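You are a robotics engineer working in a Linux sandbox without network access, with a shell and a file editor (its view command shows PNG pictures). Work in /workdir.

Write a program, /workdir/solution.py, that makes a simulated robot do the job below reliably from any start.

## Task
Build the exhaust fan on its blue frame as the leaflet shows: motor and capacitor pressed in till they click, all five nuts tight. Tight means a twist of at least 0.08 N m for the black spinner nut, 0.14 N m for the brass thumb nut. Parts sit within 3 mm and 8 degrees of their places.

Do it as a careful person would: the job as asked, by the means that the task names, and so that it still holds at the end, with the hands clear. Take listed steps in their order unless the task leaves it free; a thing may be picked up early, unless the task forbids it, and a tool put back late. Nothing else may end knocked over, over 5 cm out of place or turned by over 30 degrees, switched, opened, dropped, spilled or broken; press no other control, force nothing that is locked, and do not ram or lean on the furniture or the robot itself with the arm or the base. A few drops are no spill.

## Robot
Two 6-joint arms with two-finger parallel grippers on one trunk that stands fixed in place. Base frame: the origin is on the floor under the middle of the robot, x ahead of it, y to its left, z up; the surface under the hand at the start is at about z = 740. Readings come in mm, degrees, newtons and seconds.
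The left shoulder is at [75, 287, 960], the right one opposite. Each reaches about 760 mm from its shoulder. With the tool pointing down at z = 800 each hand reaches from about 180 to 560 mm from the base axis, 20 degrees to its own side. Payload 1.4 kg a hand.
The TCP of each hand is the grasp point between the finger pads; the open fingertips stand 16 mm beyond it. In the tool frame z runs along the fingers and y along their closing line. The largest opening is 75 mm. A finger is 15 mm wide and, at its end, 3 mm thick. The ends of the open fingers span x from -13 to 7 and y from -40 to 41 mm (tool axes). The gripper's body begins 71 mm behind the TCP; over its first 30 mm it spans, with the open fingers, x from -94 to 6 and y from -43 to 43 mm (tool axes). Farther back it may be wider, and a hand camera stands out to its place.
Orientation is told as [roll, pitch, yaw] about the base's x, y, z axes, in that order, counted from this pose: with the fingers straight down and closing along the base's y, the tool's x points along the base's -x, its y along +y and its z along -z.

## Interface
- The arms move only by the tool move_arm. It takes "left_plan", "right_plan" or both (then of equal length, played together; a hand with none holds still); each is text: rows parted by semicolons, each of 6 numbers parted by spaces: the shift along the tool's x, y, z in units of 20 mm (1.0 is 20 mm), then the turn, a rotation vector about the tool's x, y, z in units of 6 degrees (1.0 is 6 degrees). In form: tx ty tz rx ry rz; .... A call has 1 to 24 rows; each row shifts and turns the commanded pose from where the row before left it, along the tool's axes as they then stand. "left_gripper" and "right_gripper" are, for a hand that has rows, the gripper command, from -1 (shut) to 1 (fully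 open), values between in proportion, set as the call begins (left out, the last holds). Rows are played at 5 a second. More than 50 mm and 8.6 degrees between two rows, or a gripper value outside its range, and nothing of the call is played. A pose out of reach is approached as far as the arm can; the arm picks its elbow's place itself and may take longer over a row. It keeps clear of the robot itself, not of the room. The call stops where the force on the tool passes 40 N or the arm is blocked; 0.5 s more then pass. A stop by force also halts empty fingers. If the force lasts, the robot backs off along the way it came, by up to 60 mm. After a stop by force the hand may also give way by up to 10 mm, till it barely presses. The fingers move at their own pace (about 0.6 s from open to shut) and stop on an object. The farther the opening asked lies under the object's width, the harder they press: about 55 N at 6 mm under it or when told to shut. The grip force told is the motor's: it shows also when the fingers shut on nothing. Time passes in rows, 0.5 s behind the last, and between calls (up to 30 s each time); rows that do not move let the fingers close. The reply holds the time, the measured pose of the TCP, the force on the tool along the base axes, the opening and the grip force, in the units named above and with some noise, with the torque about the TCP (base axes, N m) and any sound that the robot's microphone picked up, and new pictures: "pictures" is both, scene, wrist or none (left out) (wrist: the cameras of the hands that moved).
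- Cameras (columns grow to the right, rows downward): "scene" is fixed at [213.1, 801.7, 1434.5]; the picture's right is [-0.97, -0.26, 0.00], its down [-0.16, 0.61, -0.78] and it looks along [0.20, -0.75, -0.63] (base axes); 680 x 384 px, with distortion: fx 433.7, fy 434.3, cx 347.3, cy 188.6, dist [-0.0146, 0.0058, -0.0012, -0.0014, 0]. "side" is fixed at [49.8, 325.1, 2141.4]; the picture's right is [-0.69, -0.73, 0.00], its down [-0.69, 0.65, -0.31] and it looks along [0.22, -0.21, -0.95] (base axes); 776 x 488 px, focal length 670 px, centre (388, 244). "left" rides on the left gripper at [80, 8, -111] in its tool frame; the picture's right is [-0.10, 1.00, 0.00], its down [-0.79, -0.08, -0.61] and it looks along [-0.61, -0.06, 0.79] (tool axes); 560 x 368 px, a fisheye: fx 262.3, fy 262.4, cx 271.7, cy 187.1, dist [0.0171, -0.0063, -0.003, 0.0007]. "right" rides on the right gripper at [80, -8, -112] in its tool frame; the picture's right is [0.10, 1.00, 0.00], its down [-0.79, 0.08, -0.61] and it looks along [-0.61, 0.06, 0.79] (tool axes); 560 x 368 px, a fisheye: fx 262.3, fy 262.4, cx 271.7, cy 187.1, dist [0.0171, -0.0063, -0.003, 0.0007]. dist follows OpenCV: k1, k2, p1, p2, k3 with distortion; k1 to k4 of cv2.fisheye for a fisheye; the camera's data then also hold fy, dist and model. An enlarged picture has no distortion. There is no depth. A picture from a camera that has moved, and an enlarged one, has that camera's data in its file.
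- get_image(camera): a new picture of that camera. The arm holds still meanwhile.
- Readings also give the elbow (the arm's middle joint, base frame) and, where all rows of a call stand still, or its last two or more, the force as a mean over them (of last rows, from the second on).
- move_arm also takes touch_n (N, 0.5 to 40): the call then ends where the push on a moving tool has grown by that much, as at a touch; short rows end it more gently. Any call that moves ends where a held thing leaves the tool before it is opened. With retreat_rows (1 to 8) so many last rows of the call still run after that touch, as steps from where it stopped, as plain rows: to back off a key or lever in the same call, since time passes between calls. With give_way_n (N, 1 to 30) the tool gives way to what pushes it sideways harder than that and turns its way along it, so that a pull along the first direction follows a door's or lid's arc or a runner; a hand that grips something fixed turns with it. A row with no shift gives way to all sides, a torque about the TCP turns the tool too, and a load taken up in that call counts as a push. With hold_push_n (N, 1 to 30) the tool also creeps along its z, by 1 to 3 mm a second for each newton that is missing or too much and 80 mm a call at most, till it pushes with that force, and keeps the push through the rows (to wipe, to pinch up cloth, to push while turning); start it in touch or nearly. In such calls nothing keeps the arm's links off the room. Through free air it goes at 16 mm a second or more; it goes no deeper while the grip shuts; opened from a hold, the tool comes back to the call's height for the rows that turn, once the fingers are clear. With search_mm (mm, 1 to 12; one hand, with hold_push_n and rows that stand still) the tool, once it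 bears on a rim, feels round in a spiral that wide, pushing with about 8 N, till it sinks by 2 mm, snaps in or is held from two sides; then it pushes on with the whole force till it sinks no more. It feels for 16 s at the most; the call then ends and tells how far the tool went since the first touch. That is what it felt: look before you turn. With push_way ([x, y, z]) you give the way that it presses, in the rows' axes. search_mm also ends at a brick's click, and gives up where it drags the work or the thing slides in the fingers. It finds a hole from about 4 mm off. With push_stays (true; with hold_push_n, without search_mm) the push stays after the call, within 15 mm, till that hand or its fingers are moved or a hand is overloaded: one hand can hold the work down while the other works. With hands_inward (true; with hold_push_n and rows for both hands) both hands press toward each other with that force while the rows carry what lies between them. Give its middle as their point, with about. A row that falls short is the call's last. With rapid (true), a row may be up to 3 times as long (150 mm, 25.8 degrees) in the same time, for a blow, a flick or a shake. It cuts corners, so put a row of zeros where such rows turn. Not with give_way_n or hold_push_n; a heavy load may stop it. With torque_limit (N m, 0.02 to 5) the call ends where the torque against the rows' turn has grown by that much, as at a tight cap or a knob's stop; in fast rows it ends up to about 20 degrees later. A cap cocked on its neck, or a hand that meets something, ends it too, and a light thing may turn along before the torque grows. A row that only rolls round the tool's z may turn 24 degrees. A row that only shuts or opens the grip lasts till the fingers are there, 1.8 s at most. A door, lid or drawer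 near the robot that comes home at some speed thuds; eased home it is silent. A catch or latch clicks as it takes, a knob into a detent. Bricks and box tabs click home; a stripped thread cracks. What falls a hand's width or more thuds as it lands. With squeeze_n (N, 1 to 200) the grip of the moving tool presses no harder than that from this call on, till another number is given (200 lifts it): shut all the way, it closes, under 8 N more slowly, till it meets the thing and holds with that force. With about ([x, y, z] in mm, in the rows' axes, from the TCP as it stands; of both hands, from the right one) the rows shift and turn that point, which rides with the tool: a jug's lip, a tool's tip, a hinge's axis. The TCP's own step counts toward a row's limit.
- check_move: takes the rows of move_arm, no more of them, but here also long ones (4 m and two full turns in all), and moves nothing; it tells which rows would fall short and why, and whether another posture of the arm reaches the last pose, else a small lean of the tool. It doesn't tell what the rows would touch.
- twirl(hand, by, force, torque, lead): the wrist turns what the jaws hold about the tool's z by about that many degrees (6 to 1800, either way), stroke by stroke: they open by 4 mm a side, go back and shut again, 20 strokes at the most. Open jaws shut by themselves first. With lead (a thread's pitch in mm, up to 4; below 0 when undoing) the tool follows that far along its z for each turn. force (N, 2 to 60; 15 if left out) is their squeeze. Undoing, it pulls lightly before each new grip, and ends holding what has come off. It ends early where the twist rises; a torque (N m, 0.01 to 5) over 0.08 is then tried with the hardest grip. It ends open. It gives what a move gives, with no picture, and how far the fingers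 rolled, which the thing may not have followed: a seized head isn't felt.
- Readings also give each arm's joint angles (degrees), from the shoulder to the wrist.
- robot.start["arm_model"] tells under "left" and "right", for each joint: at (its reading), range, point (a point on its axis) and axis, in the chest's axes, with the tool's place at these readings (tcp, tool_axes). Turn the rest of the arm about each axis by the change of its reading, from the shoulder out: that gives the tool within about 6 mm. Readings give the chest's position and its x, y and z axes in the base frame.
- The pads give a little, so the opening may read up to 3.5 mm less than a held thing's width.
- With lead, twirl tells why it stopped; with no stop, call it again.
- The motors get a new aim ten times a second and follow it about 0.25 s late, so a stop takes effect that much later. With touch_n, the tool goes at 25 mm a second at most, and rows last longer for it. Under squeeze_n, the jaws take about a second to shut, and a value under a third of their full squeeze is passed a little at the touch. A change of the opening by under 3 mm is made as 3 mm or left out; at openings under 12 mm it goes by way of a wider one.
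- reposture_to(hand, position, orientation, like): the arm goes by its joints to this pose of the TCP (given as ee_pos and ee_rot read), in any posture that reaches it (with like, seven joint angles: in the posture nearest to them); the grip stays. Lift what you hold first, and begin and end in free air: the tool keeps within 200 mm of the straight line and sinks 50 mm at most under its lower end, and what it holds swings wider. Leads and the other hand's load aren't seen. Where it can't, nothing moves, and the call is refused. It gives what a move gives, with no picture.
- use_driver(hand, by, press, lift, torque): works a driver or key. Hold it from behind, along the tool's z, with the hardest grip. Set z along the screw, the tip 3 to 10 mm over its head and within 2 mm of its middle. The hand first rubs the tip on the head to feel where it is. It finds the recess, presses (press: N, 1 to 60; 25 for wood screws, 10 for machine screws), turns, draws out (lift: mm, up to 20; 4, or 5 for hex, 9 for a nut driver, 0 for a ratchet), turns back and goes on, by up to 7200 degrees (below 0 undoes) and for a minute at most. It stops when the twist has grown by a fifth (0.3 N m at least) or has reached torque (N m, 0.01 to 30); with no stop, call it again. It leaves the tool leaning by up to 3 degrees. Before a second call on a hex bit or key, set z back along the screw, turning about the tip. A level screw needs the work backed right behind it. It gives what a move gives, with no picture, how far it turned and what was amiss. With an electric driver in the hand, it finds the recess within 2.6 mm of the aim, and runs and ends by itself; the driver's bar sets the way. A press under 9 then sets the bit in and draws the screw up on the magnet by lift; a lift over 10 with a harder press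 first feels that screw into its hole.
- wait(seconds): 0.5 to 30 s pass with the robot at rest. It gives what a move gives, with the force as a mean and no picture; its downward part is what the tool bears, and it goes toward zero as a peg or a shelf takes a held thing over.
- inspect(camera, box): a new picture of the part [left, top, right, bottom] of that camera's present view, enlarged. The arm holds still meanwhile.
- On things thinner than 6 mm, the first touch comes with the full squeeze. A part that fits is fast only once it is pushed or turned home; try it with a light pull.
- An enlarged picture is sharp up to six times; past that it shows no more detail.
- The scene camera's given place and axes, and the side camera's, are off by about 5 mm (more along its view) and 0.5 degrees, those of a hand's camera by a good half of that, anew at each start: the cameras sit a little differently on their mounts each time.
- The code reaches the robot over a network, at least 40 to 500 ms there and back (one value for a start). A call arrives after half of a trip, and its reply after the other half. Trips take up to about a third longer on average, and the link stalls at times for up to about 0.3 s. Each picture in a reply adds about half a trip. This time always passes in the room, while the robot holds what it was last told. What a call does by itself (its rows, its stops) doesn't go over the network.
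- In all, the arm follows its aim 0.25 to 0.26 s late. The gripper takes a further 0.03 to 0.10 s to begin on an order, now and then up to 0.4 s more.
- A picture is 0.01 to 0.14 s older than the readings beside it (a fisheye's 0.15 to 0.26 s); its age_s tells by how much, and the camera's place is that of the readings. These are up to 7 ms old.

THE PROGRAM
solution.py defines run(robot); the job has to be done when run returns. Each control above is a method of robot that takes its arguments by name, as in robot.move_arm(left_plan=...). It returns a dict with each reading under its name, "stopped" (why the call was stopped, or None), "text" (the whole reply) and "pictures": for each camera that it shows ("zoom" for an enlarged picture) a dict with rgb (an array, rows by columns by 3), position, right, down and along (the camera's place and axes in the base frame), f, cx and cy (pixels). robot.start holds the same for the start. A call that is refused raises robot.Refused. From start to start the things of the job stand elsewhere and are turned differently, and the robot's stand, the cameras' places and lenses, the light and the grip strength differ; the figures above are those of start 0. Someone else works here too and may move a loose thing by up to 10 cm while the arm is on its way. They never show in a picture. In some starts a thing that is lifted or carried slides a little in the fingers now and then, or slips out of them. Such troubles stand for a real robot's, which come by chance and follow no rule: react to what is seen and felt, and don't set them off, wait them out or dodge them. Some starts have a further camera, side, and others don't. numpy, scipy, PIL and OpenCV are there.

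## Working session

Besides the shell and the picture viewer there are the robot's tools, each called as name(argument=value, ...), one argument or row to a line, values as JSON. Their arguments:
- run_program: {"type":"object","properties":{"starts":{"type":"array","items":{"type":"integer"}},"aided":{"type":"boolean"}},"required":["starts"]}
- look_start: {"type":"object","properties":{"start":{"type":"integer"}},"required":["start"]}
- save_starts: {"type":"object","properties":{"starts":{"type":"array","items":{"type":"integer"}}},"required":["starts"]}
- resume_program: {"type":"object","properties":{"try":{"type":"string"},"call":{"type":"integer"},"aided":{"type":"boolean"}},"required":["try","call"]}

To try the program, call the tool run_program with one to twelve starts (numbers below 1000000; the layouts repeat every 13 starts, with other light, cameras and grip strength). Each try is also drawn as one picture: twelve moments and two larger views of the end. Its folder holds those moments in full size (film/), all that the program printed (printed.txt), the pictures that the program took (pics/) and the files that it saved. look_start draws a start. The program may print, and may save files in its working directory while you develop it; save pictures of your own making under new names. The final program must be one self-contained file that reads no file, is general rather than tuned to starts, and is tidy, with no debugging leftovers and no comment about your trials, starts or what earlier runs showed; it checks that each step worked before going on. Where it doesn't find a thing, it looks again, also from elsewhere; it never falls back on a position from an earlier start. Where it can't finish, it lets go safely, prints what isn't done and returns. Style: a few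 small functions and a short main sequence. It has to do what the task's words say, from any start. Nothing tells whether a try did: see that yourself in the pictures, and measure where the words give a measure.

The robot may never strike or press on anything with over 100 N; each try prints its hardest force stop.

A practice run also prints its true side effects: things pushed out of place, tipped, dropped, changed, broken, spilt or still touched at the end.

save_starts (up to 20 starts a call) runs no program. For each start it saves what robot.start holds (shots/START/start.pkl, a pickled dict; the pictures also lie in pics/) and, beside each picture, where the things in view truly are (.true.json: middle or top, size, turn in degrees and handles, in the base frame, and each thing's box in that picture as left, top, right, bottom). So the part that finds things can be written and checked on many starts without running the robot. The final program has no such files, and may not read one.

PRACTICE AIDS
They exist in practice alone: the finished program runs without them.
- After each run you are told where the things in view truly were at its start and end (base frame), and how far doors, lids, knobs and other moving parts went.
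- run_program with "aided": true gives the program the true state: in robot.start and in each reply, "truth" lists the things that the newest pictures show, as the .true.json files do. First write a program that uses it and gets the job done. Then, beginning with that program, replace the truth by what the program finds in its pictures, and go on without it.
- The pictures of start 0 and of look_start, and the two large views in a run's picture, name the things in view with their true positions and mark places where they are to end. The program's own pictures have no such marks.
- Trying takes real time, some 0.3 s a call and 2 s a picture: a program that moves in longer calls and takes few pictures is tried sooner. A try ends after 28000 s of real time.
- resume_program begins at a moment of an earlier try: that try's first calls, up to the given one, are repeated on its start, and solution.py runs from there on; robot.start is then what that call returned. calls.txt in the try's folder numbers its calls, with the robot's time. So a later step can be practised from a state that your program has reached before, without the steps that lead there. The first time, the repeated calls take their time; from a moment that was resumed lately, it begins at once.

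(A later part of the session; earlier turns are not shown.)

```bash
cd /workdir && cat src/00* src/10_geometry.py src/20_solids.py src/30_parts.py 2>/dev/null
```

```text
"""Builds the exhaust fan on its blue frame. Lengths are in mm, angles in degrees, poses are 4 x 4."""
import itertools
from copy import copy
from dataclasses import dataclass
from functools import cache, cached_property

import cv2
import numpy as np
from scipy.optimize import least_squares
from scipy.spatial import ConvexHull

# ---------------------------------------------------------------- poses and arm kinematics

TABLE = 740.0
UP = np.array([0.0, 0.0, 1.0])
FINGERS_DOWN = np.diag([-1.0, 1.0, -1.0])
SHOULDER = {"left": np.array([60.0, 300.0, 960.0]), "right": np.array([60.0, -300.0, 960.0])}
UPPER_ARM, FOREARM, WRIST_LINK, WRIST_TO_TCP = 264.0, (245.0, 0.0, 60.0), 74.03, (44.0, 0.0, 166.3)
JOINT_LOW = np.array([-140, -88, 22, -88, -88, -118])
JOINT_HIGH = np.array([140, 118, 175, 88, 88, 118])


class Trouble(Exception):
    """A step did not work out."""


def norm(v, axis=None):
    return np.linalg.norm(v, axis=axis)


def unit(v):
    return np.asarray(v, float) / (norm(v) + 1e-12)


def wrap(angle, period=360):
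    return (angle + period / 2) % period - period / 2


def turn(x=0.0, y=0.0, z=0.0):
    """The rotation matrix of a rotation vector."""
    return cv2.Rodrigues(np.radians([float(x), float(y), float(z)]))[0]


def turn_of(rotation):
    return np.degrees(cv2.Rodrigues(np.ascontiguousarray(rotation[:3, :3]))[0].ravel())


def angle_between(a, b):
    return np.degrees(np.arccos(np.clip(unit(a) @ unit(b), -1, 1)))


def bearing(v):
    return np.degrees(np.arctan2(v[1], v[0]))


def pose(position=(0, 0, 0), rotation=np.eye(3)):
    result = np.eye(4)
    result[:3, :3], result[:3, 3] = rotation, position
    return result


def inverse(p):
    return pose(-p[:3, :3].T @ p[:3, 3], p[:3, :3].T)


def spun(angle):
    return pose(rotation=turn(z=angle))


def carry(p, points):
    return np.asarray(points, float) @ p[:3, :3].T + p[:3, 3]


def moved(p, change):
    """The pose shifted by change[:3] and turned about its origin by change[3:], both in the outer axes."""
    return pose(p[:3, 3] + change[:3], turn(*change[3:]) @ p[:3, :3])


def raised(p, height):
    return moved(p, height * UP)


def change_to(goal, start):
    return np.r_[goal[:3, 3] - start[:3, 3], turn_of(goal[:3, :3] @ start[:3, :3].T)]


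def tool_axes(yaw, lean=0.0):
    """Fingers down, leaning toward the bearing yaw; the hand's camera is on the opposite side."""
    return turn(z=yaw) @ turn(y=-lean) @ FINGERS_DOWN


def forward(side, joints):
    a, b, c, d, e, f = joints
    swing = turn(z=a)
    wrist_axes = turn(y=b + c + d - 180)
    wrist = [20, 0, 0] + turn(y=b)[:, 2] * UPPER_ARM + turn(y=b + c - 90) @ FOREARM - wrist_axes[:, 2] * WRIST_LINK
    axes = swing @ wrist_axes @ turn(x=e) @ FINGERS_DOWN @ turn(z=f)
    return pose(SHOULDER[side] + swing @ wrist + axes @ WRIST_TO_TCP, axes)


def joints_for(side, tool):
    """The joint angles for a tool pose, or for a stack of them; beyond the arm's reach the elbow comes out straight."""
    x, y, z = (tool[..., :3, 3] - tool[..., :3, :3] @ WRIST_TO_TCP - SHOULDER[side]).T
    a = np.arctan2(y, x)
    ahead, left, up = (tool[..., row, :3].T for row in range(3))
    ahead, left = np.cos(a) * ahead + np.sin(a) * left, np.cos(a) * left - np.sin(a) * ahead
    e, pitch = np.arcsin(np.clip(left[2], -1, 1)), np.arctan2(-ahead[2], -up[2])
    f = np.arctan2((ahead[0] * np.sin(pitch) + up[0] * np.cos(pitch)) * np.sin(e) + left[0] * np.cos(e),
                   up[0] * np.sin(pitch) - ahead[0] * np.cos(pitch))
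    out, z = np.hypot(x, y) + WRIST_LINK * np.sin(pitch) - 20, z + WRIST_LINK * np.cos(pitch)
    forearm = norm(FOREARM)
    bend = np.arccos(np.clip((out ** 2 + z ** 2 - UPPER_ARM ** 2 - forearm ** 2) / (2 * UPPER_ARM * forearm), -1, 1))
    b = np.arctan2(out, z) - np.arctan2(forearm * np.sin(bend), UPPER_ARM + forearm * np.cos(bend))
    c = bend + np.arctan2(FOREARM[2], FOREARM[0])
    return np.degrees([a, b, c, pitch + np.pi - b - c, e, f]).T


# ---------------------------------------------------------------- solids and their edges
# An edge sample is a row of six numbers: a point and the edge's direction there.

def line(a, b, step=2.0):
    a, b = np.array(a, float), np.array(b, float)
    count = int(max(2, norm(b - a) // step))
    return np.c_[a + np.outer((np.arange(count) + 0.5) / count, b - a), np.tile(unit(b - a), (count, 1))]


def lines(corners, step=2.0):
    return np.vstack([line(a, b, step) for a, b in zip(corners, corners[1:])])


def ring(radius, z, at=(0, 0), span=(0, 360)):
    count = int((12 + 6 * radius ** 0.6) * (span[1] - span[0]) / 360)
    a = np.radians(span[0] + (span[1] - span[0]) * (np.arange(count) + 0.5) / count)
    return np.c_[at[0] + radius * np.cos(a), at[1] + radius * np.sin(a), a * 0 + z, -np.sin(a), np.cos(a), a * 0]


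def carry_edges(p, edges):
    return np.c_[carry(p, edges[:, :3]), edges[:, 3:] @ p[:3, :3].T]


def quartered(edges):
    return np.vstack([carry_edges(spun(90 * k), edges) for k in range(4)])


def faces_of(corners):
    return np.unique(ConvexHull(corners).equations.round(6), axis=0)


class Lathe:
    """A convex outline of (radius, height) corners, spun about an upright axis."""

    def __init__(self, corners, at=(0, 0), rings=None, limbs=None, span=(0, 360)):
        corners = np.array(corners, float)
        self.at = np.array(at, float)
        solid = corners[:, 0].min() == 0
        self.faces = faces_of(np.vstack([corners, corners * [-1, 1]]) if solid else corners)
        self.radius = corners[:, 0].max()
        heights = corners[corners[:, 0] == self.radius, 1]
        self.limbs = [(heights.min(), heights.max())] if limbs is None else limbs
        rings = corners[corners[:, 0] > 0] if rings is None else rings
        self.rings = [ring(r, z, at, span) for r, z in rings]
        outline = lines(np.c_[corners, corners[:, 0] * 0][list(range(len(corners))) + [0]], 5)
        self.points = np.vstack([ring(r, z, at)[::2 if r > 8 else 5, :3] for r, z in np.r_[outline[:, :2], corners]])

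    def distance(self, points):
        flat = np.c_[np.hypot(*(points[:, :2] - self.at).T), points[:, 2]]
        return (flat @ self.faces[:, :2].T + self.faces[:, 2]).max(1)

    def edges(self, eye):
        away = eye[:2] - self.at
        half = np.arccos(min(1, self.radius / (norm(away) + 1e-9)))
        angles = np.arctan2(away[1], away[0]) + np.array([-half, half])
        sides = self.at + self.radius * np.c_[np.cos(angles), np.sin(angles)]
        return self.rings + [line([*p, low], [*p, high], 1.5 + (high - low) / 25)
                             for p in sides for low, high in self.limbs if high - low > 2]


class Block:
    """The convex hull of some corners, less an upright round hole through the origin."""

    def __init__(self, corners, hole=0):
        self.corners, self.hole = np.array(corners, float), hole
        self.faces = faces_of(self.corners)
        axes = [np.linspace(a, b, int((b - a) / 7) + 2) for a, b in zip(self.corners.min(0), self.corners.max(0))]
        grid = np.array(list(itertools.product(*axes)))
        self.points = np.vstack([self.corners, grid[abs(self.distance(grid) + 1.9) < 2]])

    def distance(self, points):
        outer = (points @ self.faces[:, :3].T + self.faces[:, 3]).max(1)
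        return np.maximum(outer, self.hole - np.hypot(*points[:, :2].T)) if self.hole else outer

    def edges(self, eye):
        return []


def bulk(corners):
    """A round solid that takes up room but shows no edges."""
    return Lathe(corners, rings=[], limbs=[])


def box(xs, ys, zs, hole=0):
    return Block(list(itertools.product(xs, ys, zs)), hole)


class Shape:
    """Some solids, and further edges (marks) that show on them."""

    def __init__(self, *solids, marks=()):
        self.solids, self.marks = solids, list(marks)
        self.points = np.vstack([solid.points for solid in solids])
        self.middle = (self.points.min(0) + self.points.max(0)) / 2
        self.reach = norm(self.points - self.middle, 1).max()

    def distance(self, points):
        return np.min([solid.distance(points) for solid in self.solids], 0)

    def skin(self, step):
        """Points all over its surface, about a step apart."""
        axes = [np.linspace(a, b, int((b - a) / step) + 2) for a, b in zip(self.points.min(0), self.points.max(0))]
        grid = np.stack(np.meshgrid(*axes), -1).reshape(-1, 3)
        depth = self.distance(grid)
        return grid[(depth < 0.3 * step) & (depth > -0.9 * step)]

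    @cached_property
    def fine_points(self):
        return self.skin(1.8)

    def edges(self, eye):
        return np.vstack(self.marks + [edge for solid in self.solids for edge in solid.edges(eye)])

    def hides(self, points, eye, margin):
        """Which of the points it hides from the eye, if grown by the margin."""
        rays = eye - points
        rays /= norm(rays, 1)[:, None]
        closest = ((self.middle - points) * rays).sum(1)
        near = norm(points + rays * closest[:, None] - self.middle, 1) < self.reach + margin
        along = np.maximum(closest - self.reach, 0.5)
        end = np.minimum(closest + self.reach, norm(eye - points, 1))
        hidden = np.zeros(len(points), bool)
        open_rays = np.flatnonzero(near & (along < end))
        while len(open_rays):
            gap = self.distance(points[open_rays] + rays[open_rays] * along[open_rays, None]) - margin
            hidden[open_rays] = gap < 0
            along[open_rays] += np.maximum(gap, 0.7)
            open_rays = open_rays[(gap >= 0) & (along[open_rays] < end[open_rays])]
        return hidden


# ---------------------------------------------------------------- the hand and the fan's parts

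FINGER_TIP = [(x, y, z) for x, z, thick in ((6.9, 16.3, 2.8), (-5.6, 16.3, 2.8), (-14, 5.7, 4.5), (6.9, -12.5, 7.6),
                                            (-31, -12.5, 7.6)) for y in (0, thick)]
FINGER_ROOT = [(x, y, z) for x, z, thick in ((6.9, -12.5, 7.6), (-31, -12.5, 7.6), (6.9, -66, 29), (-94, -66, 29))
               for y in (0.5, thick)]
FINGER_EDGES = np.vstack([
    lines([(-5.6, 0.17, 15), (-14, -0.14, 3.25), (-32, 1.04, -14.2)]), line((6, 0.9, 16.3), (6, 2.1, 16.3), 0.15),
    lines([(6.9, 3.25, 12.3), (6.9, 5.2, 1), (6.9, 7.59, -12.5), (6.9, 10.72, -20.2), (6.9, 18.1, -38)])])
FINGERS = {side: Shape(*(Block(np.array(piece) * [1, side, 1]) for piece in (FINGER_TIP, FINGER_ROOT)))
           for side in (1, -1)}
PALM = Shape(box((-94, 9), (-50, 50), (-101, -66)), box((-82, -6), (-38, 38), (-270, -101)))
CAMERA = Shape(Block(carry(pose((80, 0, -111), turn(y=-37.5)), box((-20, 20), (-30, 30), (-30, 2)).corners)),
               box((-10, 70), (-16, 16), (-150, -120)))


def hand_shapes(tool, opening):
    return [(PALM, tool)] + [(finger, tool @ pose((0, side * opening / 2, 0))) for side, finger in FINGERS.items()]


def hand_corners(tool, opening):
    shapes = hand_shapes(tool, opening) + [(CAMERA, tool)]
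    return np.vstack([carry(place, solid.corners) for shape, place in shapes for solid in shape.solids])


def finger_outline(opening):
    """The fingers' outline as the hand's camera sees it."""
    edges = FINGER_EDGES + [0, opening / 2, 0, 0, 0, 0]
    return Shape(box((-1, 1), (-1, 1), (0, 2)), marks=[edges, edges * [1, -1, 1, 1, -1, 1]])


@dataclass(eq=False)
class Kind:
    """A kind of part. Its origin is in the middle of its foot, and its z axis points up when it is in place."""
    name: str
    shape: Shape
    colour: str
    paint: np.ndarray  # points that have this colour
    patch: tuple  # the least and the greatest size of its colour's patch in a picture
    width: float = 0  # between the fingers
    pinches: tuple = ()  # the height of the grip, and how far the fingertips reach past it; the best first
    count: int = 1
    symmetry: int = 0  # the turn after which it looks the same; 0 if it is round
    tilts: tuple = (0,)  # the angles of its axis from upright at which it can rest
    reversible: bool = False
    room: float = 5.5  # beside each finger on the way in
    pinch_aside: float = 0


@dataclass(eq=False)
class Part:
    kind: Kind
    place: np.ndarray
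    held: np.ndarray = None  # its pose in the tool's axes while a hand has it
    seat: np.ndarray = None  # its pose in the frame's axes once it is built in

    @property
    def shape(self):
        return self.kind.shape

    @property
    def points(self):
        return carry(self.place, self.shape.points)

    @property
    def middle(self):
        return carry(self.place, self.shape.middle)

    @property
    def tilt(self):
        return angle_between(self.place[:3, 2], UP)


def dots(*rings):
    return np.vstack([ring(radius, z)[:, :3] for radius, z in rings])


STUDS = [(x, y) for x in (-66.0, 66.0) for y in (-66.0, 66.0)]
STUD_TOP, SHAFT_TOP, SMALL_CUP = 100.1, 97.0, (52.9, 0.0)
SQUARE = quartered(line([80, -70, 0], [80, 70, 0], 5))


def frame_shape():
    spokes = [carry_edges(spun(90 * k), line([34, side * half, 5], [55, side * half, 5], 4))
              for k, half in enumerate((12.5, 7.05, 7.05, 7.05)) for side in (1, -1)]
    cups = [Lathe([(inner, 0), (outer, 0), (outer, top), (inner, top)], at, [(outer, top), (inner, top)], [], span)
            for inner, outer, top, at, span in ((25.4, 29.6, 20.45, (0, 0), (-70, 250)),
                                                (10.35, 12.87, 18.5, SMALL_CUP, (0, 360)))]
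    studs = [Lathe([(0, 5), (2.9, 5), (2.9, STUD_TOP - 0.6), (2.4, STUD_TOP), (0, STUD_TOP)], stud,
                   [(2.4, STUD_TOP)], [(6, 20), (88, 99)]) for stud in STUDS]
    return Shape(box((-80, 80), (-80, 80), (0, 5), hole=65.8), box((-66, 66), (-7.05, 7.05), (0, 5)),
                 box((-7.05, 7.05), (-66, 66), (0, 5)), box((0, 66), (-12.5, 12.5), (0, 5)), *cups, *studs,
                 marks=[SQUARE + [0, 0, 5, 0, 0, 0], quartered(ring(65.8, 5, span=(18, 72)))] + spokes)


MOTOR_BODY = Shape(Lathe([(0, 0), (23.1, 0), (25, 1.9), (25, 34.1), (23.1, 36), (0, 36)]),
                   Lathe([(0, 36), (7.7, 36), (7.7, 39), (0, 39)], rings=[(7.7, 39)], limbs=[]),
                   Lathe([(0, 39), (3.92, 39), (3.92, 80.7), (0, 80.7)], rings=[(3.92, 80.7)]),
                   Lathe([(0, 80), (2.75, 80), (2.75, 91.4), (2.3, 92), (0, 92)], rings=[(2.3, 92)], limbs=[(83, 91)]))


def motor_shape():
    key = [(-6, -25), (-6, -35.3), (6, -35.3), (6, -25)]
    return Shape(*MOTOR_BODY.solids, box((-6, 6), (-35.3, -24), (4, 22)),
                 marks=[lines([(x, y, z) for x, y in key], 1) for z in (4, 22)]
                 + [line((x, y, 4), (x, y, 22), 1.5) for x, y in key[1:3]])


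def guard_shape():
    arm = [carry_edges(spun(45), line([70, y, 2], [83, y, 2], 3)) for y in (-5.4, 5.4)]
    lug = np.vstack([ring(3.5, 2.2, (66, 66)), ring(9.7, 2.2, (66, 66), (-80, 170))] + arm)
    lugs = [Block(carry(spun(45 + 90 * k), box((60, 102), (-5, 5), (0, 1.9)).corners)) for k in range(4)]
    return Shape(Lathe([(0, 25), (20.65, 25), (20.65, 37), (19.5, 39), (0, 39)], rings=[(19.05, 39), (4.65, 39)]),
                 bulk([(0, 0), (66, 0), (52, 15), (21, 25), (0, 25)]), *lugs, marks=[ring(67.2, 2.2), quartered(lug)])


def duct_shape():
    return Shape(box((-80, 80), (-80, 80), (30, 33), hole=61),
                 Lathe([(61, 0), (63.5, 0), (63.5, 33), (61, 33)], rings=[(61, 0), (61, 33)], limbs=[]),
                 marks=[SQUARE + [0, 0, 33, 0, 0, 0], quartered(ring(3.8, 33, (66, 66)))])


FRAME = Kind("frame", frame_shape(), "blue", dots((73, 5)), (60, 200), 59.2, ((16, 8), (17, 6), (18, 5)),
             symmetry=360, room=4)
ROTOR = Kind("rotor", Shape(Lathe([(4.44, 0), (17.9, 0), (17.9, 18), (4.44, 18)], rings=[(17.9, 18)], limbs=[]),
                            Lathe([(4.44, 18), (11.85, 18), (11.85, 30), (4.44, 30)]),
                            bulk([(17, 0), (55, 0), (55, 17.5), (17, 17.5)])),
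             "red", dots((8, 30), (15, 18)), (35, 120), 23.7, ((25.5, 5), (27, 4), (28, 3.5)), tilts=(0, 180))
GUARD = Kind("guard", guard_shape(), "blue", dots((8, 39), (13, 39)), (14, 45), 41.3, ((33, 6), (35, 5), (36, 4)),
             symmetry=90)
DUCT = Kind("duct", duct_shape(), "white", dots((70, 33)), (55, 190), 19, ((31.5, 5),),
            symmetry=90, room=4.5, pinch_aside=70.5)
MOTOR = Kind("motor", motor_shape(), "grey", dots((25, 6), (25, 14), (18, 36)), (24, 75), 7.9, ((52, 9), (60, 9)),
             symmetry=360, tilts=(0, 90), room=8)
SPACER = Kind("spacer", Shape(Lathe([(3.43, 1.2), (4.63, 0), (6.98, 0), (6.98, 75.7), (6.76, 76), (4.63, 76), (3.43, 74.8)],
                                    rings=[(6.98, 0), (4.63, 0), (3.43, 1.2), (6.85, 76), (4.63, 76), (3.43, 74.8)])),
              "grey", dots((5.7, 76), (5.7, 0)), (5, 22), 14, ((64, 10), (66, 4)), count=4, tilts=(0, 90), reversible=True)
CAPACITOR = Kind("capacitor", Shape(Lathe([(0, 0), (8.45, 0), (9.93, 1.3), (9.93, 38.6), (8.5, 40), (0, 40)], limbs=[(2, 17)]),
                                    Lathe([(0, 17.85), (10.2, 17.85), (10.2, 33.85), (0, 33.85)])),
                 "grey", dots((10, 6), (10, 13), (5, 40), (5, 0)), (12, 42), 20.3, ((30, 7), (30, 4)), tilts=(0, 90, 180))
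SPINNER = Kind("spinner nut", Shape(Lathe([(0, 2), (12.9, 2), (12.9, 14.1), (10.85, 18), (0, 18)]),
                                    bulk([(0, 0), (8, 0), (8, 2), (0, 2)]), marks=[ring(3, 0), ring(3.4, 0)]),
               "black", dots((13, 8), (13, 12), (9, 2)), (12, 42), 25.8, ((9.5, 6.5), (11, 4.5)), tilts=(0, 90, 180))
NUT = Kind("thumb nut", Shape(Lathe([(3.42, 6), (11.35, 6), (11.35, 15), (3.42, 15)], rings=[(11.35, 6), (11.3, 15), (3.42, 15)]),
                              Lathe([(3.42, 0), (5.9, 0), (5.9, 6), (3.42, 6)], rings=[(5.9, 0), (3.42, 0)])),
           "yellow", dots((7.5, 15), (8.5, 6), (11.4, 10.5)), (8, 36), 22.5, ((10.5, 7.5), (10.5, 5), (11.5, 4)),
           count=4, tilts=(0, 50, 90, 180))
COLLAR = Kind("collar", Shape(Lathe([(4.38, 0.6), (5, 0), (8.88, 0), (8.88, 12), (5, 12), (4.38, 11.4)],
                                    rings=[(8.88, 0.4), (4.38, 0.6), (8.88, 11.8), (4.38, 11.4)])),
              "yellow", dots((7, 12), (7, 0), (8.9, 6)), (8, 30), 17.7, ((7.5, 5), (9, 4), (10, 3.5)),
              tilts=(0, 90), reversible=True)
BOARD = Kind("board", Shape(box((-75, 75), (-100, 100), (0, 8)),
                            marks=[lines([(-75, -100, 8), (75, -100, 8), (75, 100, 8), (-75, 100, 8), (-75, -100, 8)], 5)]),
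             "wood", dots((40, 8)), (0, 0))
LOOSE_KINDS = [ROTOR, GUARD, DUCT, MOTOR, SPACER, CAPACITOR, SPINNER, NUT, COLLAR]
```

```bash
cd /workdir && cat src/40_vision.py src/45_recognise.py src/50_hand.py
```

```text
# ---------------------------------------------------------------- fitting shapes to pictures

LIGHT_AND_HUES = np.array([[0.3, 0.55, 0.15], [1.2, -1.2, 0], [0.6, 0.6, -1.2]], np.float32)


def camera_pose(picture):
    u, _, v = np.linalg.svd(np.array([picture["right"], picture["down"], picture["along"]]).T)
    return pose(picture["position"], u @ v)


def sample(image, pixels):
    pixels = np.asarray(pixels, np.float32)
    grid = pixels.reshape(len(pixels), -1, 2)
    values = cv2.remap(image, grid[..., 0], grid[..., 1], cv2.INTER_LINEAR, borderMode=cv2.BORDER_REPLICATE)
    return values.reshape(pixels.shape[:-1] + image.shape[2:])


class View:
    """A picture, the pose of its camera and the (shape, pose) pairs that block the sight."""

    def __init__(self, picture, camera, blockers=()):
        self.rgb, self.camera, self.blockers = picture["rgb"], camera, list(blockers)
        self.focal = np.array([picture["f"], picture.get("fy", picture["f"])])
        self.centre = np.array([picture["cx"], picture["cy"]])
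        self.fisheye = picture["dist"] if picture.get("model") == "fisheye" else None
        self.size = np.array(self.rgb.shape[1::-1])
        self.tones = cv2.GaussianBlur(self.rgb.astype(np.float32) @ LIGHT_AND_HUES.T, (0, 0), 1.0)

    @cached_property
    def colours(self):
        return colour_masks(self.rgb)

    @property
    def eye(self):
        return self.camera[:3, 3]

    def bent(self, angle):
        return angle * (1 + sum(k * angle ** (2 * i + 2) for i, k in enumerate(self.fisheye)))

    def pixels(self, points):
        p = carry(inverse(self.camera), np.atleast_2d(points))
        if self.fisheye is None:
            return self.centre + self.focal * p[:, :2] / np.maximum(p[:, 2:], 1)
        radius = np.hypot(p[:, :1], p[:, 1:2]) + 1e-9
        return self.centre + self.focal * p[:, :2] / radius * self.bent(np.arctan2(radius, p[:, 2:]))

    def shows(self, points, border=4):
        pixels = self.pixels(points)
        return ((pixels > border) & (pixels < self.size - 1 - border)).all(1)

    def scale(self, point):
        """Pixels to the mm at a point."""
        return self.focal[0] / norm(point - self.eye)

    def blocked(self, points, margin=0.8):
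        hidden = np.zeros(len(points), bool)
        for shape, place in self.blockers:
            back = inverse(place)
            hidden |= shape.hides(carry(back, points), carry(back, self.eye), margin)
        return hidden

    def edges_of(self, shape, place):
        """The shape's edge samples that are in sight, in its own axes."""
        eye = carry(inverse(place), self.eye)
        edges = shape.edges(eye)
        edges = edges[self.shows(carry(place, edges[:, :3]))]
        edges = edges[~shape.hides(edges[:, :3], eye, -0.08)]
        return edges[~self.blocked(carry(place, edges[:, :3]))]

    def across(self, edges):
        """Where edge samples fall in the picture, and the directions across them."""
        pixels = self.pixels(edges[:, :3])
        along = self.pixels(edges[:, :3] + 0.1 * edges[:, 3:]) - pixels
        return pixels, along[:, ::-1] * [1, -1] / (norm(along, 1)[:, None] + 1e-9)

    def nearest_steps(self, pixels, normals, spread):
        """For each pixel: how far along its normal the likeliest step in tone lies, and how clear it is."""
        steps = np.arange(-int(2 * spread) - 3, int(2 * spread) + 4)
        tones = np.mean([sample(self.tones, (pixels + side * normals[:, ::-1] * [1, -1])[:, None]
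                                + steps[:, None] * normals[:, None]) for side in (-1.5, 0, 1.5)], 0)
        slope = norm(tones[:, 2:] - tones[:, :-2], 2)
        before, here, after = slope[:, :-2], slope[:, 1:-1], slope[:, 2:]
        contrast = here / (tones[:, 2:-2, 0] + 25) * (here >= before) * (here > after)
        best = (np.minimum(contrast, 0.25) * np.exp(-0.5 * (steps[2:-2] / spread) ** 2)).argmax(1)
        at = np.arange(len(best)), best
        fraction = 0.5 * (before[at] - after[at]) / (before[at] - 2 * here[at] + after[at] - 1e-6)
        return steps[2:-2][best] + np.clip(fraction, -0.5, 0.5), np.clip((contrast[at] - 0.03) / 0.1, 0, 1)


def edge_errors(view, edges, place, spread):
    """Misses in pixels, their weights, and how they change with the pose."""
    edges = carry_edges(place, edges)
    pixels, normals = view.across(edges)
    misses, weights = view.nearest_steps(pixels, normals, spread)
    slopes = np.array([((view.pixels(edges[:, :3] + 0.05 * axis) - pixels) * normals).sum(1) / 0.05
                       for axis in np.eye(3)]).T
    return misses, weights, np.c_[slopes, np.radians(np.cross(edges[:, :3] - place[:3, 3], slopes))]


def fit(shape, guess, views, doubt, spread=8.0, start=None, axes=np.eye(3)):
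    """Draws the shape's edges onto those in the views. doubt: how far the guess may be off along and about the axes.
    Gives the pose and the share of the edges in sight that were met."""
    place = guess if start is None else start
    ways = np.kron(np.eye(2), axes) / doubt
    stiffness = ways @ ways.T
    schedule = [max(2.0, spread * 0.7 ** k) for k in range(int(np.log(spread / 2) / 0.36) + 4)]
    for step, width in enumerate(schedule):
        if step % 3 == 0:
            seen = [(view, view.edges_of(shape, place)) for view in views]
            seen = [(view, edges) for view, edges in seen if len(edges) > 8]
            if not seen:
                return guess, 0.0
        misses, clear, slopes = map(np.concatenate, zip(*(edge_errors(*pair, place, width) for pair in seen)))
        change, back = np.zeros(6), change_to(guess, place)
        for soft in width / np.array([1, 2, 3, 3]):
            weights = clear / (1 + ((misses - slopes @ change) / soft) ** 2) ** 2 * 16 / len(misses) / soft ** 2
            change = np.linalg.solve(slopes.T @ (slopes * weights[:, None]) + stiffness,
                                     slopes.T @ (weights * misses) + stiffness @ back)
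        place = moved(place, change)
    return place, float(np.mean(clear * (abs(misses - slopes @ change) < 1.2)))


def fit_well(shape, guess, view, doubt, spread, axes=np.eye(3)):
    """Like fit, but tries again from nearer, farther and beside, in case edges were taken for their neighbours."""
    best = fit(shape, guess, [view], doubt, spread, axes=axes)
    ray = carry(best[0], shape.middle) - view.eye
    for change in [-0.035 * ray, 0.035 * ray, *(1.2 * view.camera[:3, :2].T), *(-1.2 * view.camera[:3, :2].T)]:
        if 0.15 < best[1] < 0.75:
            other = fit(shape, guess, [view], doubt, 7, moved(best[0], np.r_[change, 0, 0, 0]), axes)
            best = max(best, other, key=lambda result: result[1])
    return best


def slide(shape, guesses, view, reach, cover=0.08):
    """Slides each guess up to reach mm over the picture to where it meets the most edges and, with the weight
    cover, the least wood; best first."""
    scale = view.scale(carry(guesses[0], shape.middle))
    step = max(2.0, reach * scale / 14)
    tones = cv2.GaussianBlur(view.tones, (0, 0), step * 0.6)
    slopes = [cv2.Sobel(tones, -1, *order) * step / 8 / (tones[..., :1] + 25) for order in ((1, 0), (0, 1))]
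    covered = cv2.GaussianBlur(np.float32(~view.colours["wood"]), (0, 0), step * 0.6)
    ticks = np.arange(-int(reach * scale / step), int(reach * scale / step) + 1) * step
    shifts = np.array([s for s in itertools.product(ticks, ticks) if np.hypot(*s) <= reach * scale])
    results = []
    for guess in guesses:
        edges = view.edges_of(shape, guess)
        if len(edges) < 12:
            continue
        pixels, normals = view.across(carry_edges(guess, edges[::1 + len(edges) // 160]))
        dx, dy = (sample(slope, pixels + shifts[:, None]) for slope in slopes)
        across = norm(dx * normals[:, :1] + dy * normals[:, 1:], 2)
        along = norm(dx * normals[:, 1:] - dy * normals[:, :1], 2)
        scores = np.minimum(np.maximum(across - 1.5 * along, 0), 0.12).mean(1)
        body = view.pixels(carry(guess, shape.points[::1 + len(shape.points) // 120]))
        scores += cover * sample(covered, body + shifts[:, None]).mean(1)
        middle = carry(guess, shape.middle)
        per_mm = (view.pixels(middle + np.eye(3)[:2]) - view.pixels(middle)).T
        results.append((scores.max(), moved(guess, np.r_[np.linalg.solve(per_mm, shifts[scores.argmax()]), 0])))
    return [place for _, place in sorted(results, key=lambda result: -result[0])]


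def ground_points(view, pixels, height):
    """Where the rays through the pixels meet a level plane."""
    flat = (np.atleast_2d(pixels) - view.centre) / view.focal
    if view.fisheye is None:
        rays = np.c_[flat, np.ones(len(flat))]
    else:
        radius = norm(flat, 1)[:, None] + 1e-9
        angles = np.linspace(0, 1.5, 200)
        angle = np.interp(radius, view.bent(angles), angles)
        rays = np.c_[flat / radius * np.sin(angle), np.cos(angle)]
    rays = rays @ view.camera[:3, :3].T
    return view.eye + rays * ((height - view.eye[2]) / np.minimum(rays[:, 2], -1e-3))[:, None]


def colour_masks(rgb):
    """Which pixels have each of the parts' colours."""
    rgb = cv2.GaussianBlur(rgb.astype(np.float32), (0, 0), 0.7) + 4
    red, blue = np.log(rgb[..., 0] / rgb[..., 1]), np.log(rgb[..., 2] / rgb[..., 1])
    light = rgb.mean(2)
    hue, depth = np.degrees(np.arctan2(-blue, red)), np.hypot(red, blue)
    wood = (hue > 32) & (hue < 72) & (depth > 0.25) & (depth < 0.68)
    light = light / (np.median(light[wood]) if wood.mean() > 0.05 else 95)
    plain = (red - blue < 0.3) & (abs(red) < 0.18) & (abs(blue) < 0.2)
    return {"blue": (blue > 0.17) & (red < -0.15), "red": (depth > 0.55) & (abs(hue) < 28),
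            "orange": (depth > 0.65) & (hue > 32) & (hue < 58), "yellow": (depth > 0.7) & (hue > 62) & (hue < 105),
            "white": plain & (light > 1.2), "grey": plain & (light > 0.45), "black": (red - blue < 0.4) & (light < 0.8),
            "wood": wood}


def blobs(mask):
    """The pixels of each patch, the largest first."""
    count, labels, stats, _ = cv2.connectedComponentsWithStats(mask.astype(np.uint8))
    order = [k for k in 1 + np.argsort(-stats[1:, cv2.CC_STAT_AREA]) if stats[k, cv2.CC_STAT_AREA] >= 6]
    return [np.argwhere(labels == k)[:, ::-1].astype(float) for k in order[:60]]


# ---------------------------------------------------------------- recognising parts

KEY_POINTS = np.array([(x, y, z) for x in (-6.2, 0, 6.2) for y in (-27, -31, -35.5) for z in (6, 13, 22.2)])


def in_sight(view, shape, place, points):
    """Those of a shape's own points that the view shows, in the outer axes."""
    points = points[~shape.hides(points, carry(inverse(place), view.eye), -0.15)]
    points = carry(place, points)
    points = points[view.shows(points)]
    return points[~view.blocked(points)]


def has_colour(view, colour, points):
    columns, rows = view.pixels(points).round().astype(int).T
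    return view.colours[colour][rows, columns] if len(points) else np.zeros(0, bool)


def colour_share(view, kind, place):
    return np.mean(np.r_[has_colour(view, kind.colour, in_sight(view, kind.shape, place, kind.paint)), 0.7])


def key_turned_right(view, place):
    """The motor spun about its shaft so that its key lies on the orange in the view."""
    def score(spin):
        sunk = max(0, place[2, 3] - 26 - carry(place @ spun(spin), KEY_POINTS)[:, 2].min())
        return (has_colour(view, "orange", in_sight(view, MOTOR.shape, place @ spun(spin), KEY_POINTS)) - 0.4).sum() - sunk
    return place @ spun(max(range(-180, 180, 5), key=lambda spin: score(spin) - abs(spin) / 100))


def label_evidence(view, place):
    """Above zero if the capacitor's label, with its print and its two rims, is at the end where the pose has it."""
    heights = np.arange(3, 37.01, 0.25)
    toward = bearing(carry(inverse(place), view.eye))
    angles = np.radians(toward + np.arange(-60, 61, 4))
    points = carry(place, [(10.1 * np.cos(a), 10.1 * np.sin(a), z) for z in heights for a in angles])
    light = sample(view.tones, view.pixels(points).reshape(len(heights), -1, 2))[..., 0]
    light[(view.blocked(points, 1.5) | ~view.shows(points)).reshape(light.shape)] = np.nan
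    light = np.ma.masked_invalid(light)
    printed = (light < 0.55 * np.ma.median(light)).filled(False).sum(1)
    bend = abs(np.ma.median((2 * light[3:-3] - light[:-6] - light[6:]) / np.ma.median(light), 1)).filled(0)

    def marks(z):
        rims = sum(bend[abs(z[3:-3] - rim) < 0.8].max() for rim in (17.85, 33.85))
        return min(printed[z > 23].sum() / 40, 3) + 30 * rims
    return marks(heights) - marks(40 - heights)


def turned_over(kind, place):
    return place @ pose(2 * kind.shape.middle[2] * UP, turn(x=180))


def resting_poses(kind, view, pixel, floor):
    """The ways in which a part could rest on a floor so that its colour shows at the pixel."""
    for tilt in kind.tilts:
        level = tilt in (0, 180)
        step = 12 if kind.shape.reach < 30 else 6
        for yaw in range(0, 360, step) if not level else range(0, 90, step) if kind.symmetry == 90 else [0]:
            place = pose(rotation=turn(z=yaw) @ turn(y=tilt))
            heights = carry(place, kind.shape.points)[:, 2]
            anchor = carry(place, 76 * UP if kind is SPACER and level else kind.paint.mean(0))
            place[:3, 3] = ground_points(view, pixel, floor + anchor[2] - heights.min())[0] - anchor
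            yield place


def fit_resting(shape, guess, view, spread, thorough=False):
    tilt = angle_between(guess[:3, 2], UP)
    rolling, tipping = (0.7, 0.7) if tilt < 3 or tilt > 177 else (8, 1.5) if abs(tilt - 90) < 5 else (8, 8)
    doubt, axes = [10, 10, 2.5, rolling, tipping, 8], turn(z=bearing(guess[:3, 2]))
    return fit_well(shape, guess, view, doubt, spread, axes) if thorough else fit(shape, guess, [view], doubt, spread, axes=axes)


def examine(kind, view, guesses, reach):
    """The pose near one of the guesses that fits the view best, and a mark from 0 to 1."""
    shape, best = MOTOR_BODY if kind is MOTOR else kind.shape, (None, 0.0)
    for tilt in {round(angle_between(guess[:3, 2], UP)) for guess in guesses}:
        alike = [guess for guess in guesses if round(angle_between(guess[:3, 2], UP)) == tilt]
        starts = slide(shape, alike, view, reach)[:4] + alike * (len(alike) == 1)
        rough = [fit_resting(shape, start, view, max(12, 3 * view.scale(start[:3, 3]))) for start in starts]
        for place, _ in sorted(rough, key=lambda result: -result[1])[:2]:
            place, share = fit_resting(shape, place, view, 5, True)
            if kind is MOTOR:
                place = fit_resting(kind.shape, key_turned_right(view, place), view, 5)[0]
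                share *= 1 if view.shows(carry(place, [90 * UP]))[0] else 0.7
            if kind is CAPACITOR and share > 0.3 and label_evidence(view, place) < 0:
                place, share = fit_resting(shape, turned_over(kind, place), view, 4)
            mark = share * min(1, colour_share(view, kind, place) / 0.7) * (0.9 if tilt > 170 else 1)
            if mark > best[1]:
                best = place, mark
    return best


# ---------------------------------------------------------------- moving a hand

FULLY_OPEN = 74.9
GEAR_PLAY = np.array([0.15, 0, 0, 0.1, 0.1, 0.08])  # how far each link can trail its motor


def row_text(before, after):
    step = inverse(before) @ after
    return " ".join("%.5f" % value for value in np.r_[step[:3, 3] / 20, turn_of(step) / 6])


def nearest_on(path, reading):
    """Where along its path a stopped arm now aims."""
    between = [moved(a, change_to(b, a) * share) for a, b in zip(path, path[1:]) for share in np.linspace(0, 1, 25)]
    return min(between, key=lambda aim: norm(change_to(aim, reading)))


class Hand:
    """One arm. Its poses are true ones: the readings corrected by the errors found in calibration."""

    def __init__(self, robot, side):
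        self.robot, self.side, self.reply = robot, side, robot.start
        self.errors = np.zeros(12)  # six joint offsets, a shift of the shoulder, a turn of the camera
        self.aim, self.angles = self.reading, joints_for(side, self.reading)
        self.mount = inverse(self.reading) @ camera_pose(robot.start["pictures"][side])
        self.lens = robot.start["pictures"][side]
        self.load, self.at_rest = None, True

    @property
    def reading(self):
        roll, pitch, yaw = self.reply[self.side + "_ee_rot"]
        return pose(self.reply[self.side + "_ee_pos"], turn(z=yaw) @ turn(y=pitch) @ turn(x=roll) @ FINGERS_DOWN)

    @property
    def opening(self):
        return self.reply[self.side + "_width"]

    @property
    def force(self):
        return np.array(self.reply[self.side + "_ft_force"])

    @property
    def tool(self):
        return self.corrected(self.angles)

    @property
    def goal(self):
        return self.corrected(joints_for(self.side, self.aim))

    def corrected(self, angles):
        return pose(self.errors[6:9]) @ forward(self.side, angles + self.errors[:6])

    def joints(self, tool):
        return joints_for(self.side, pose(-self.errors[6:9]) @ tool) - self.errors[:6]

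    def slack(self, tool):
        """How many degrees the joint nearest to its limit has left at a pose."""
        joints = self.joints(tool)
        return np.minimum(joints - JOINT_LOW, JOINT_HIGH - joints).min(-1)

    def camera_at(self, tool):
        return tool @ pose(rotation=turn(*self.errors[9:])) @ self.mount

    def call(self, control, **arguments):
        self.reply, self.at_rest = getattr(self.robot, control)(**arguments), control == "wait"
        motors = joints_for(self.side, self.reading)
        self.angles = np.clip(self.angles, motors - GEAR_PLAY, motors + GEAR_PLAY)
        return self.reply

    def rest(self):
        if not self.at_rest:
            self.call("wait", seconds=0.5)

    def play(self, path, opening=None, **options):
        """Plays joint angles as rows. Gives the reason if the arm was stopped."""
        if opening is not None:
            options[self.side + "_gripper"] = float(np.clip(2 * opening / FULLY_OPEN - 1, -1, 1))
        aims = [forward(self.side, joints) for joints in path]
        for first in range(0, len(aims), 24):
            part = [self.aim] + aims[first:first + 24]
            options[self.side + "_plan"] = ";".join(map(row_text, part, part[1:]))
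            stopped = self.call("move_arm", **options)["stopped"]
            self.aim = nearest_on(part, self.reading) if stopped else part[-1]
            if stopped:
                return stopped
        return None

    def straight(self, start, end, step):
        change = change_to(end, start)
        count = int(max(norm(change[:3]) / step, norm(change[3:]) / min(7.5, step))) + 1
        return [self.joints(moved(start, change * (k + 1) / count)) for k in range(count)]

    def swung(self, start, end, step=40):
        first, last = self.joints(start), self.joints(end)
        for count in itertools.count(1 + int(abs(last - first).max() / 8)):
            path = np.linspace(first, last, count + 1)
            tools = [forward(self.side, joints) for joints in path]
            changes = np.array(list(map(change_to, tools, tools[1:])))
            if norm(changes[:, :3], 1).max() < step and norm(changes[:, 3:], 1).max() < 8:
                return list(path[1:])

    def shift(self, change, step=12, **options):
        return self.play(self.straight(self.goal, moved(self.goal, change), step), **options)

    def move(self, tool, step=12, **options):
        """Goes straight by what is missing to the pose."""
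        return self.shift(change_to(tool, self.tool), step, **options)

    def stay(self, rows=1, **options):
        return self.play([self.joints(self.goal)] * rows, **options)

    def settle(self, tool, within=0.6, tries=4):
        for _ in range(tries):
            change = change_to(tool, self.tool)
            if norm(change[:3]) < within and norm(change[3:]) < within + 0.3:
                break
            self.shift(change * [1, 1, 1, 0.6, 0.6, 0.6] * 0.85)

    def view_blockers(self):
        return hand_shapes(self.tool, self.opening) + ([(self.load.shape, self.tool @ self.load.held)] if self.load else [])

    def view(self, picture):
        return View(picture, self.camera_at(self.tool), self.view_blockers())

    def zoom(self, points):
        """An enlarged picture that holds the points."""
        self.rest()
        lens = View(self.lens, self.camera_at(self.tool))
        pixels = lens.pixels(points)
        low, high = pixels.min(0), pixels.max(0)
        size = np.clip((high - low).max(), 80, lens.size[1])
        corner = np.clip((low + high - size) / 2, 0, lens.size - size)
        reply = self.robot.inspect(camera=self.side, box=[int(v) for v in np.r_[corner, corner + size]])
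        return self.view(reply["pictures"]["zoom"])

    def wide_view(self):
        self.rest()
        return self.view(self.robot.get_image(camera=self.side)["pictures"][self.side])
```

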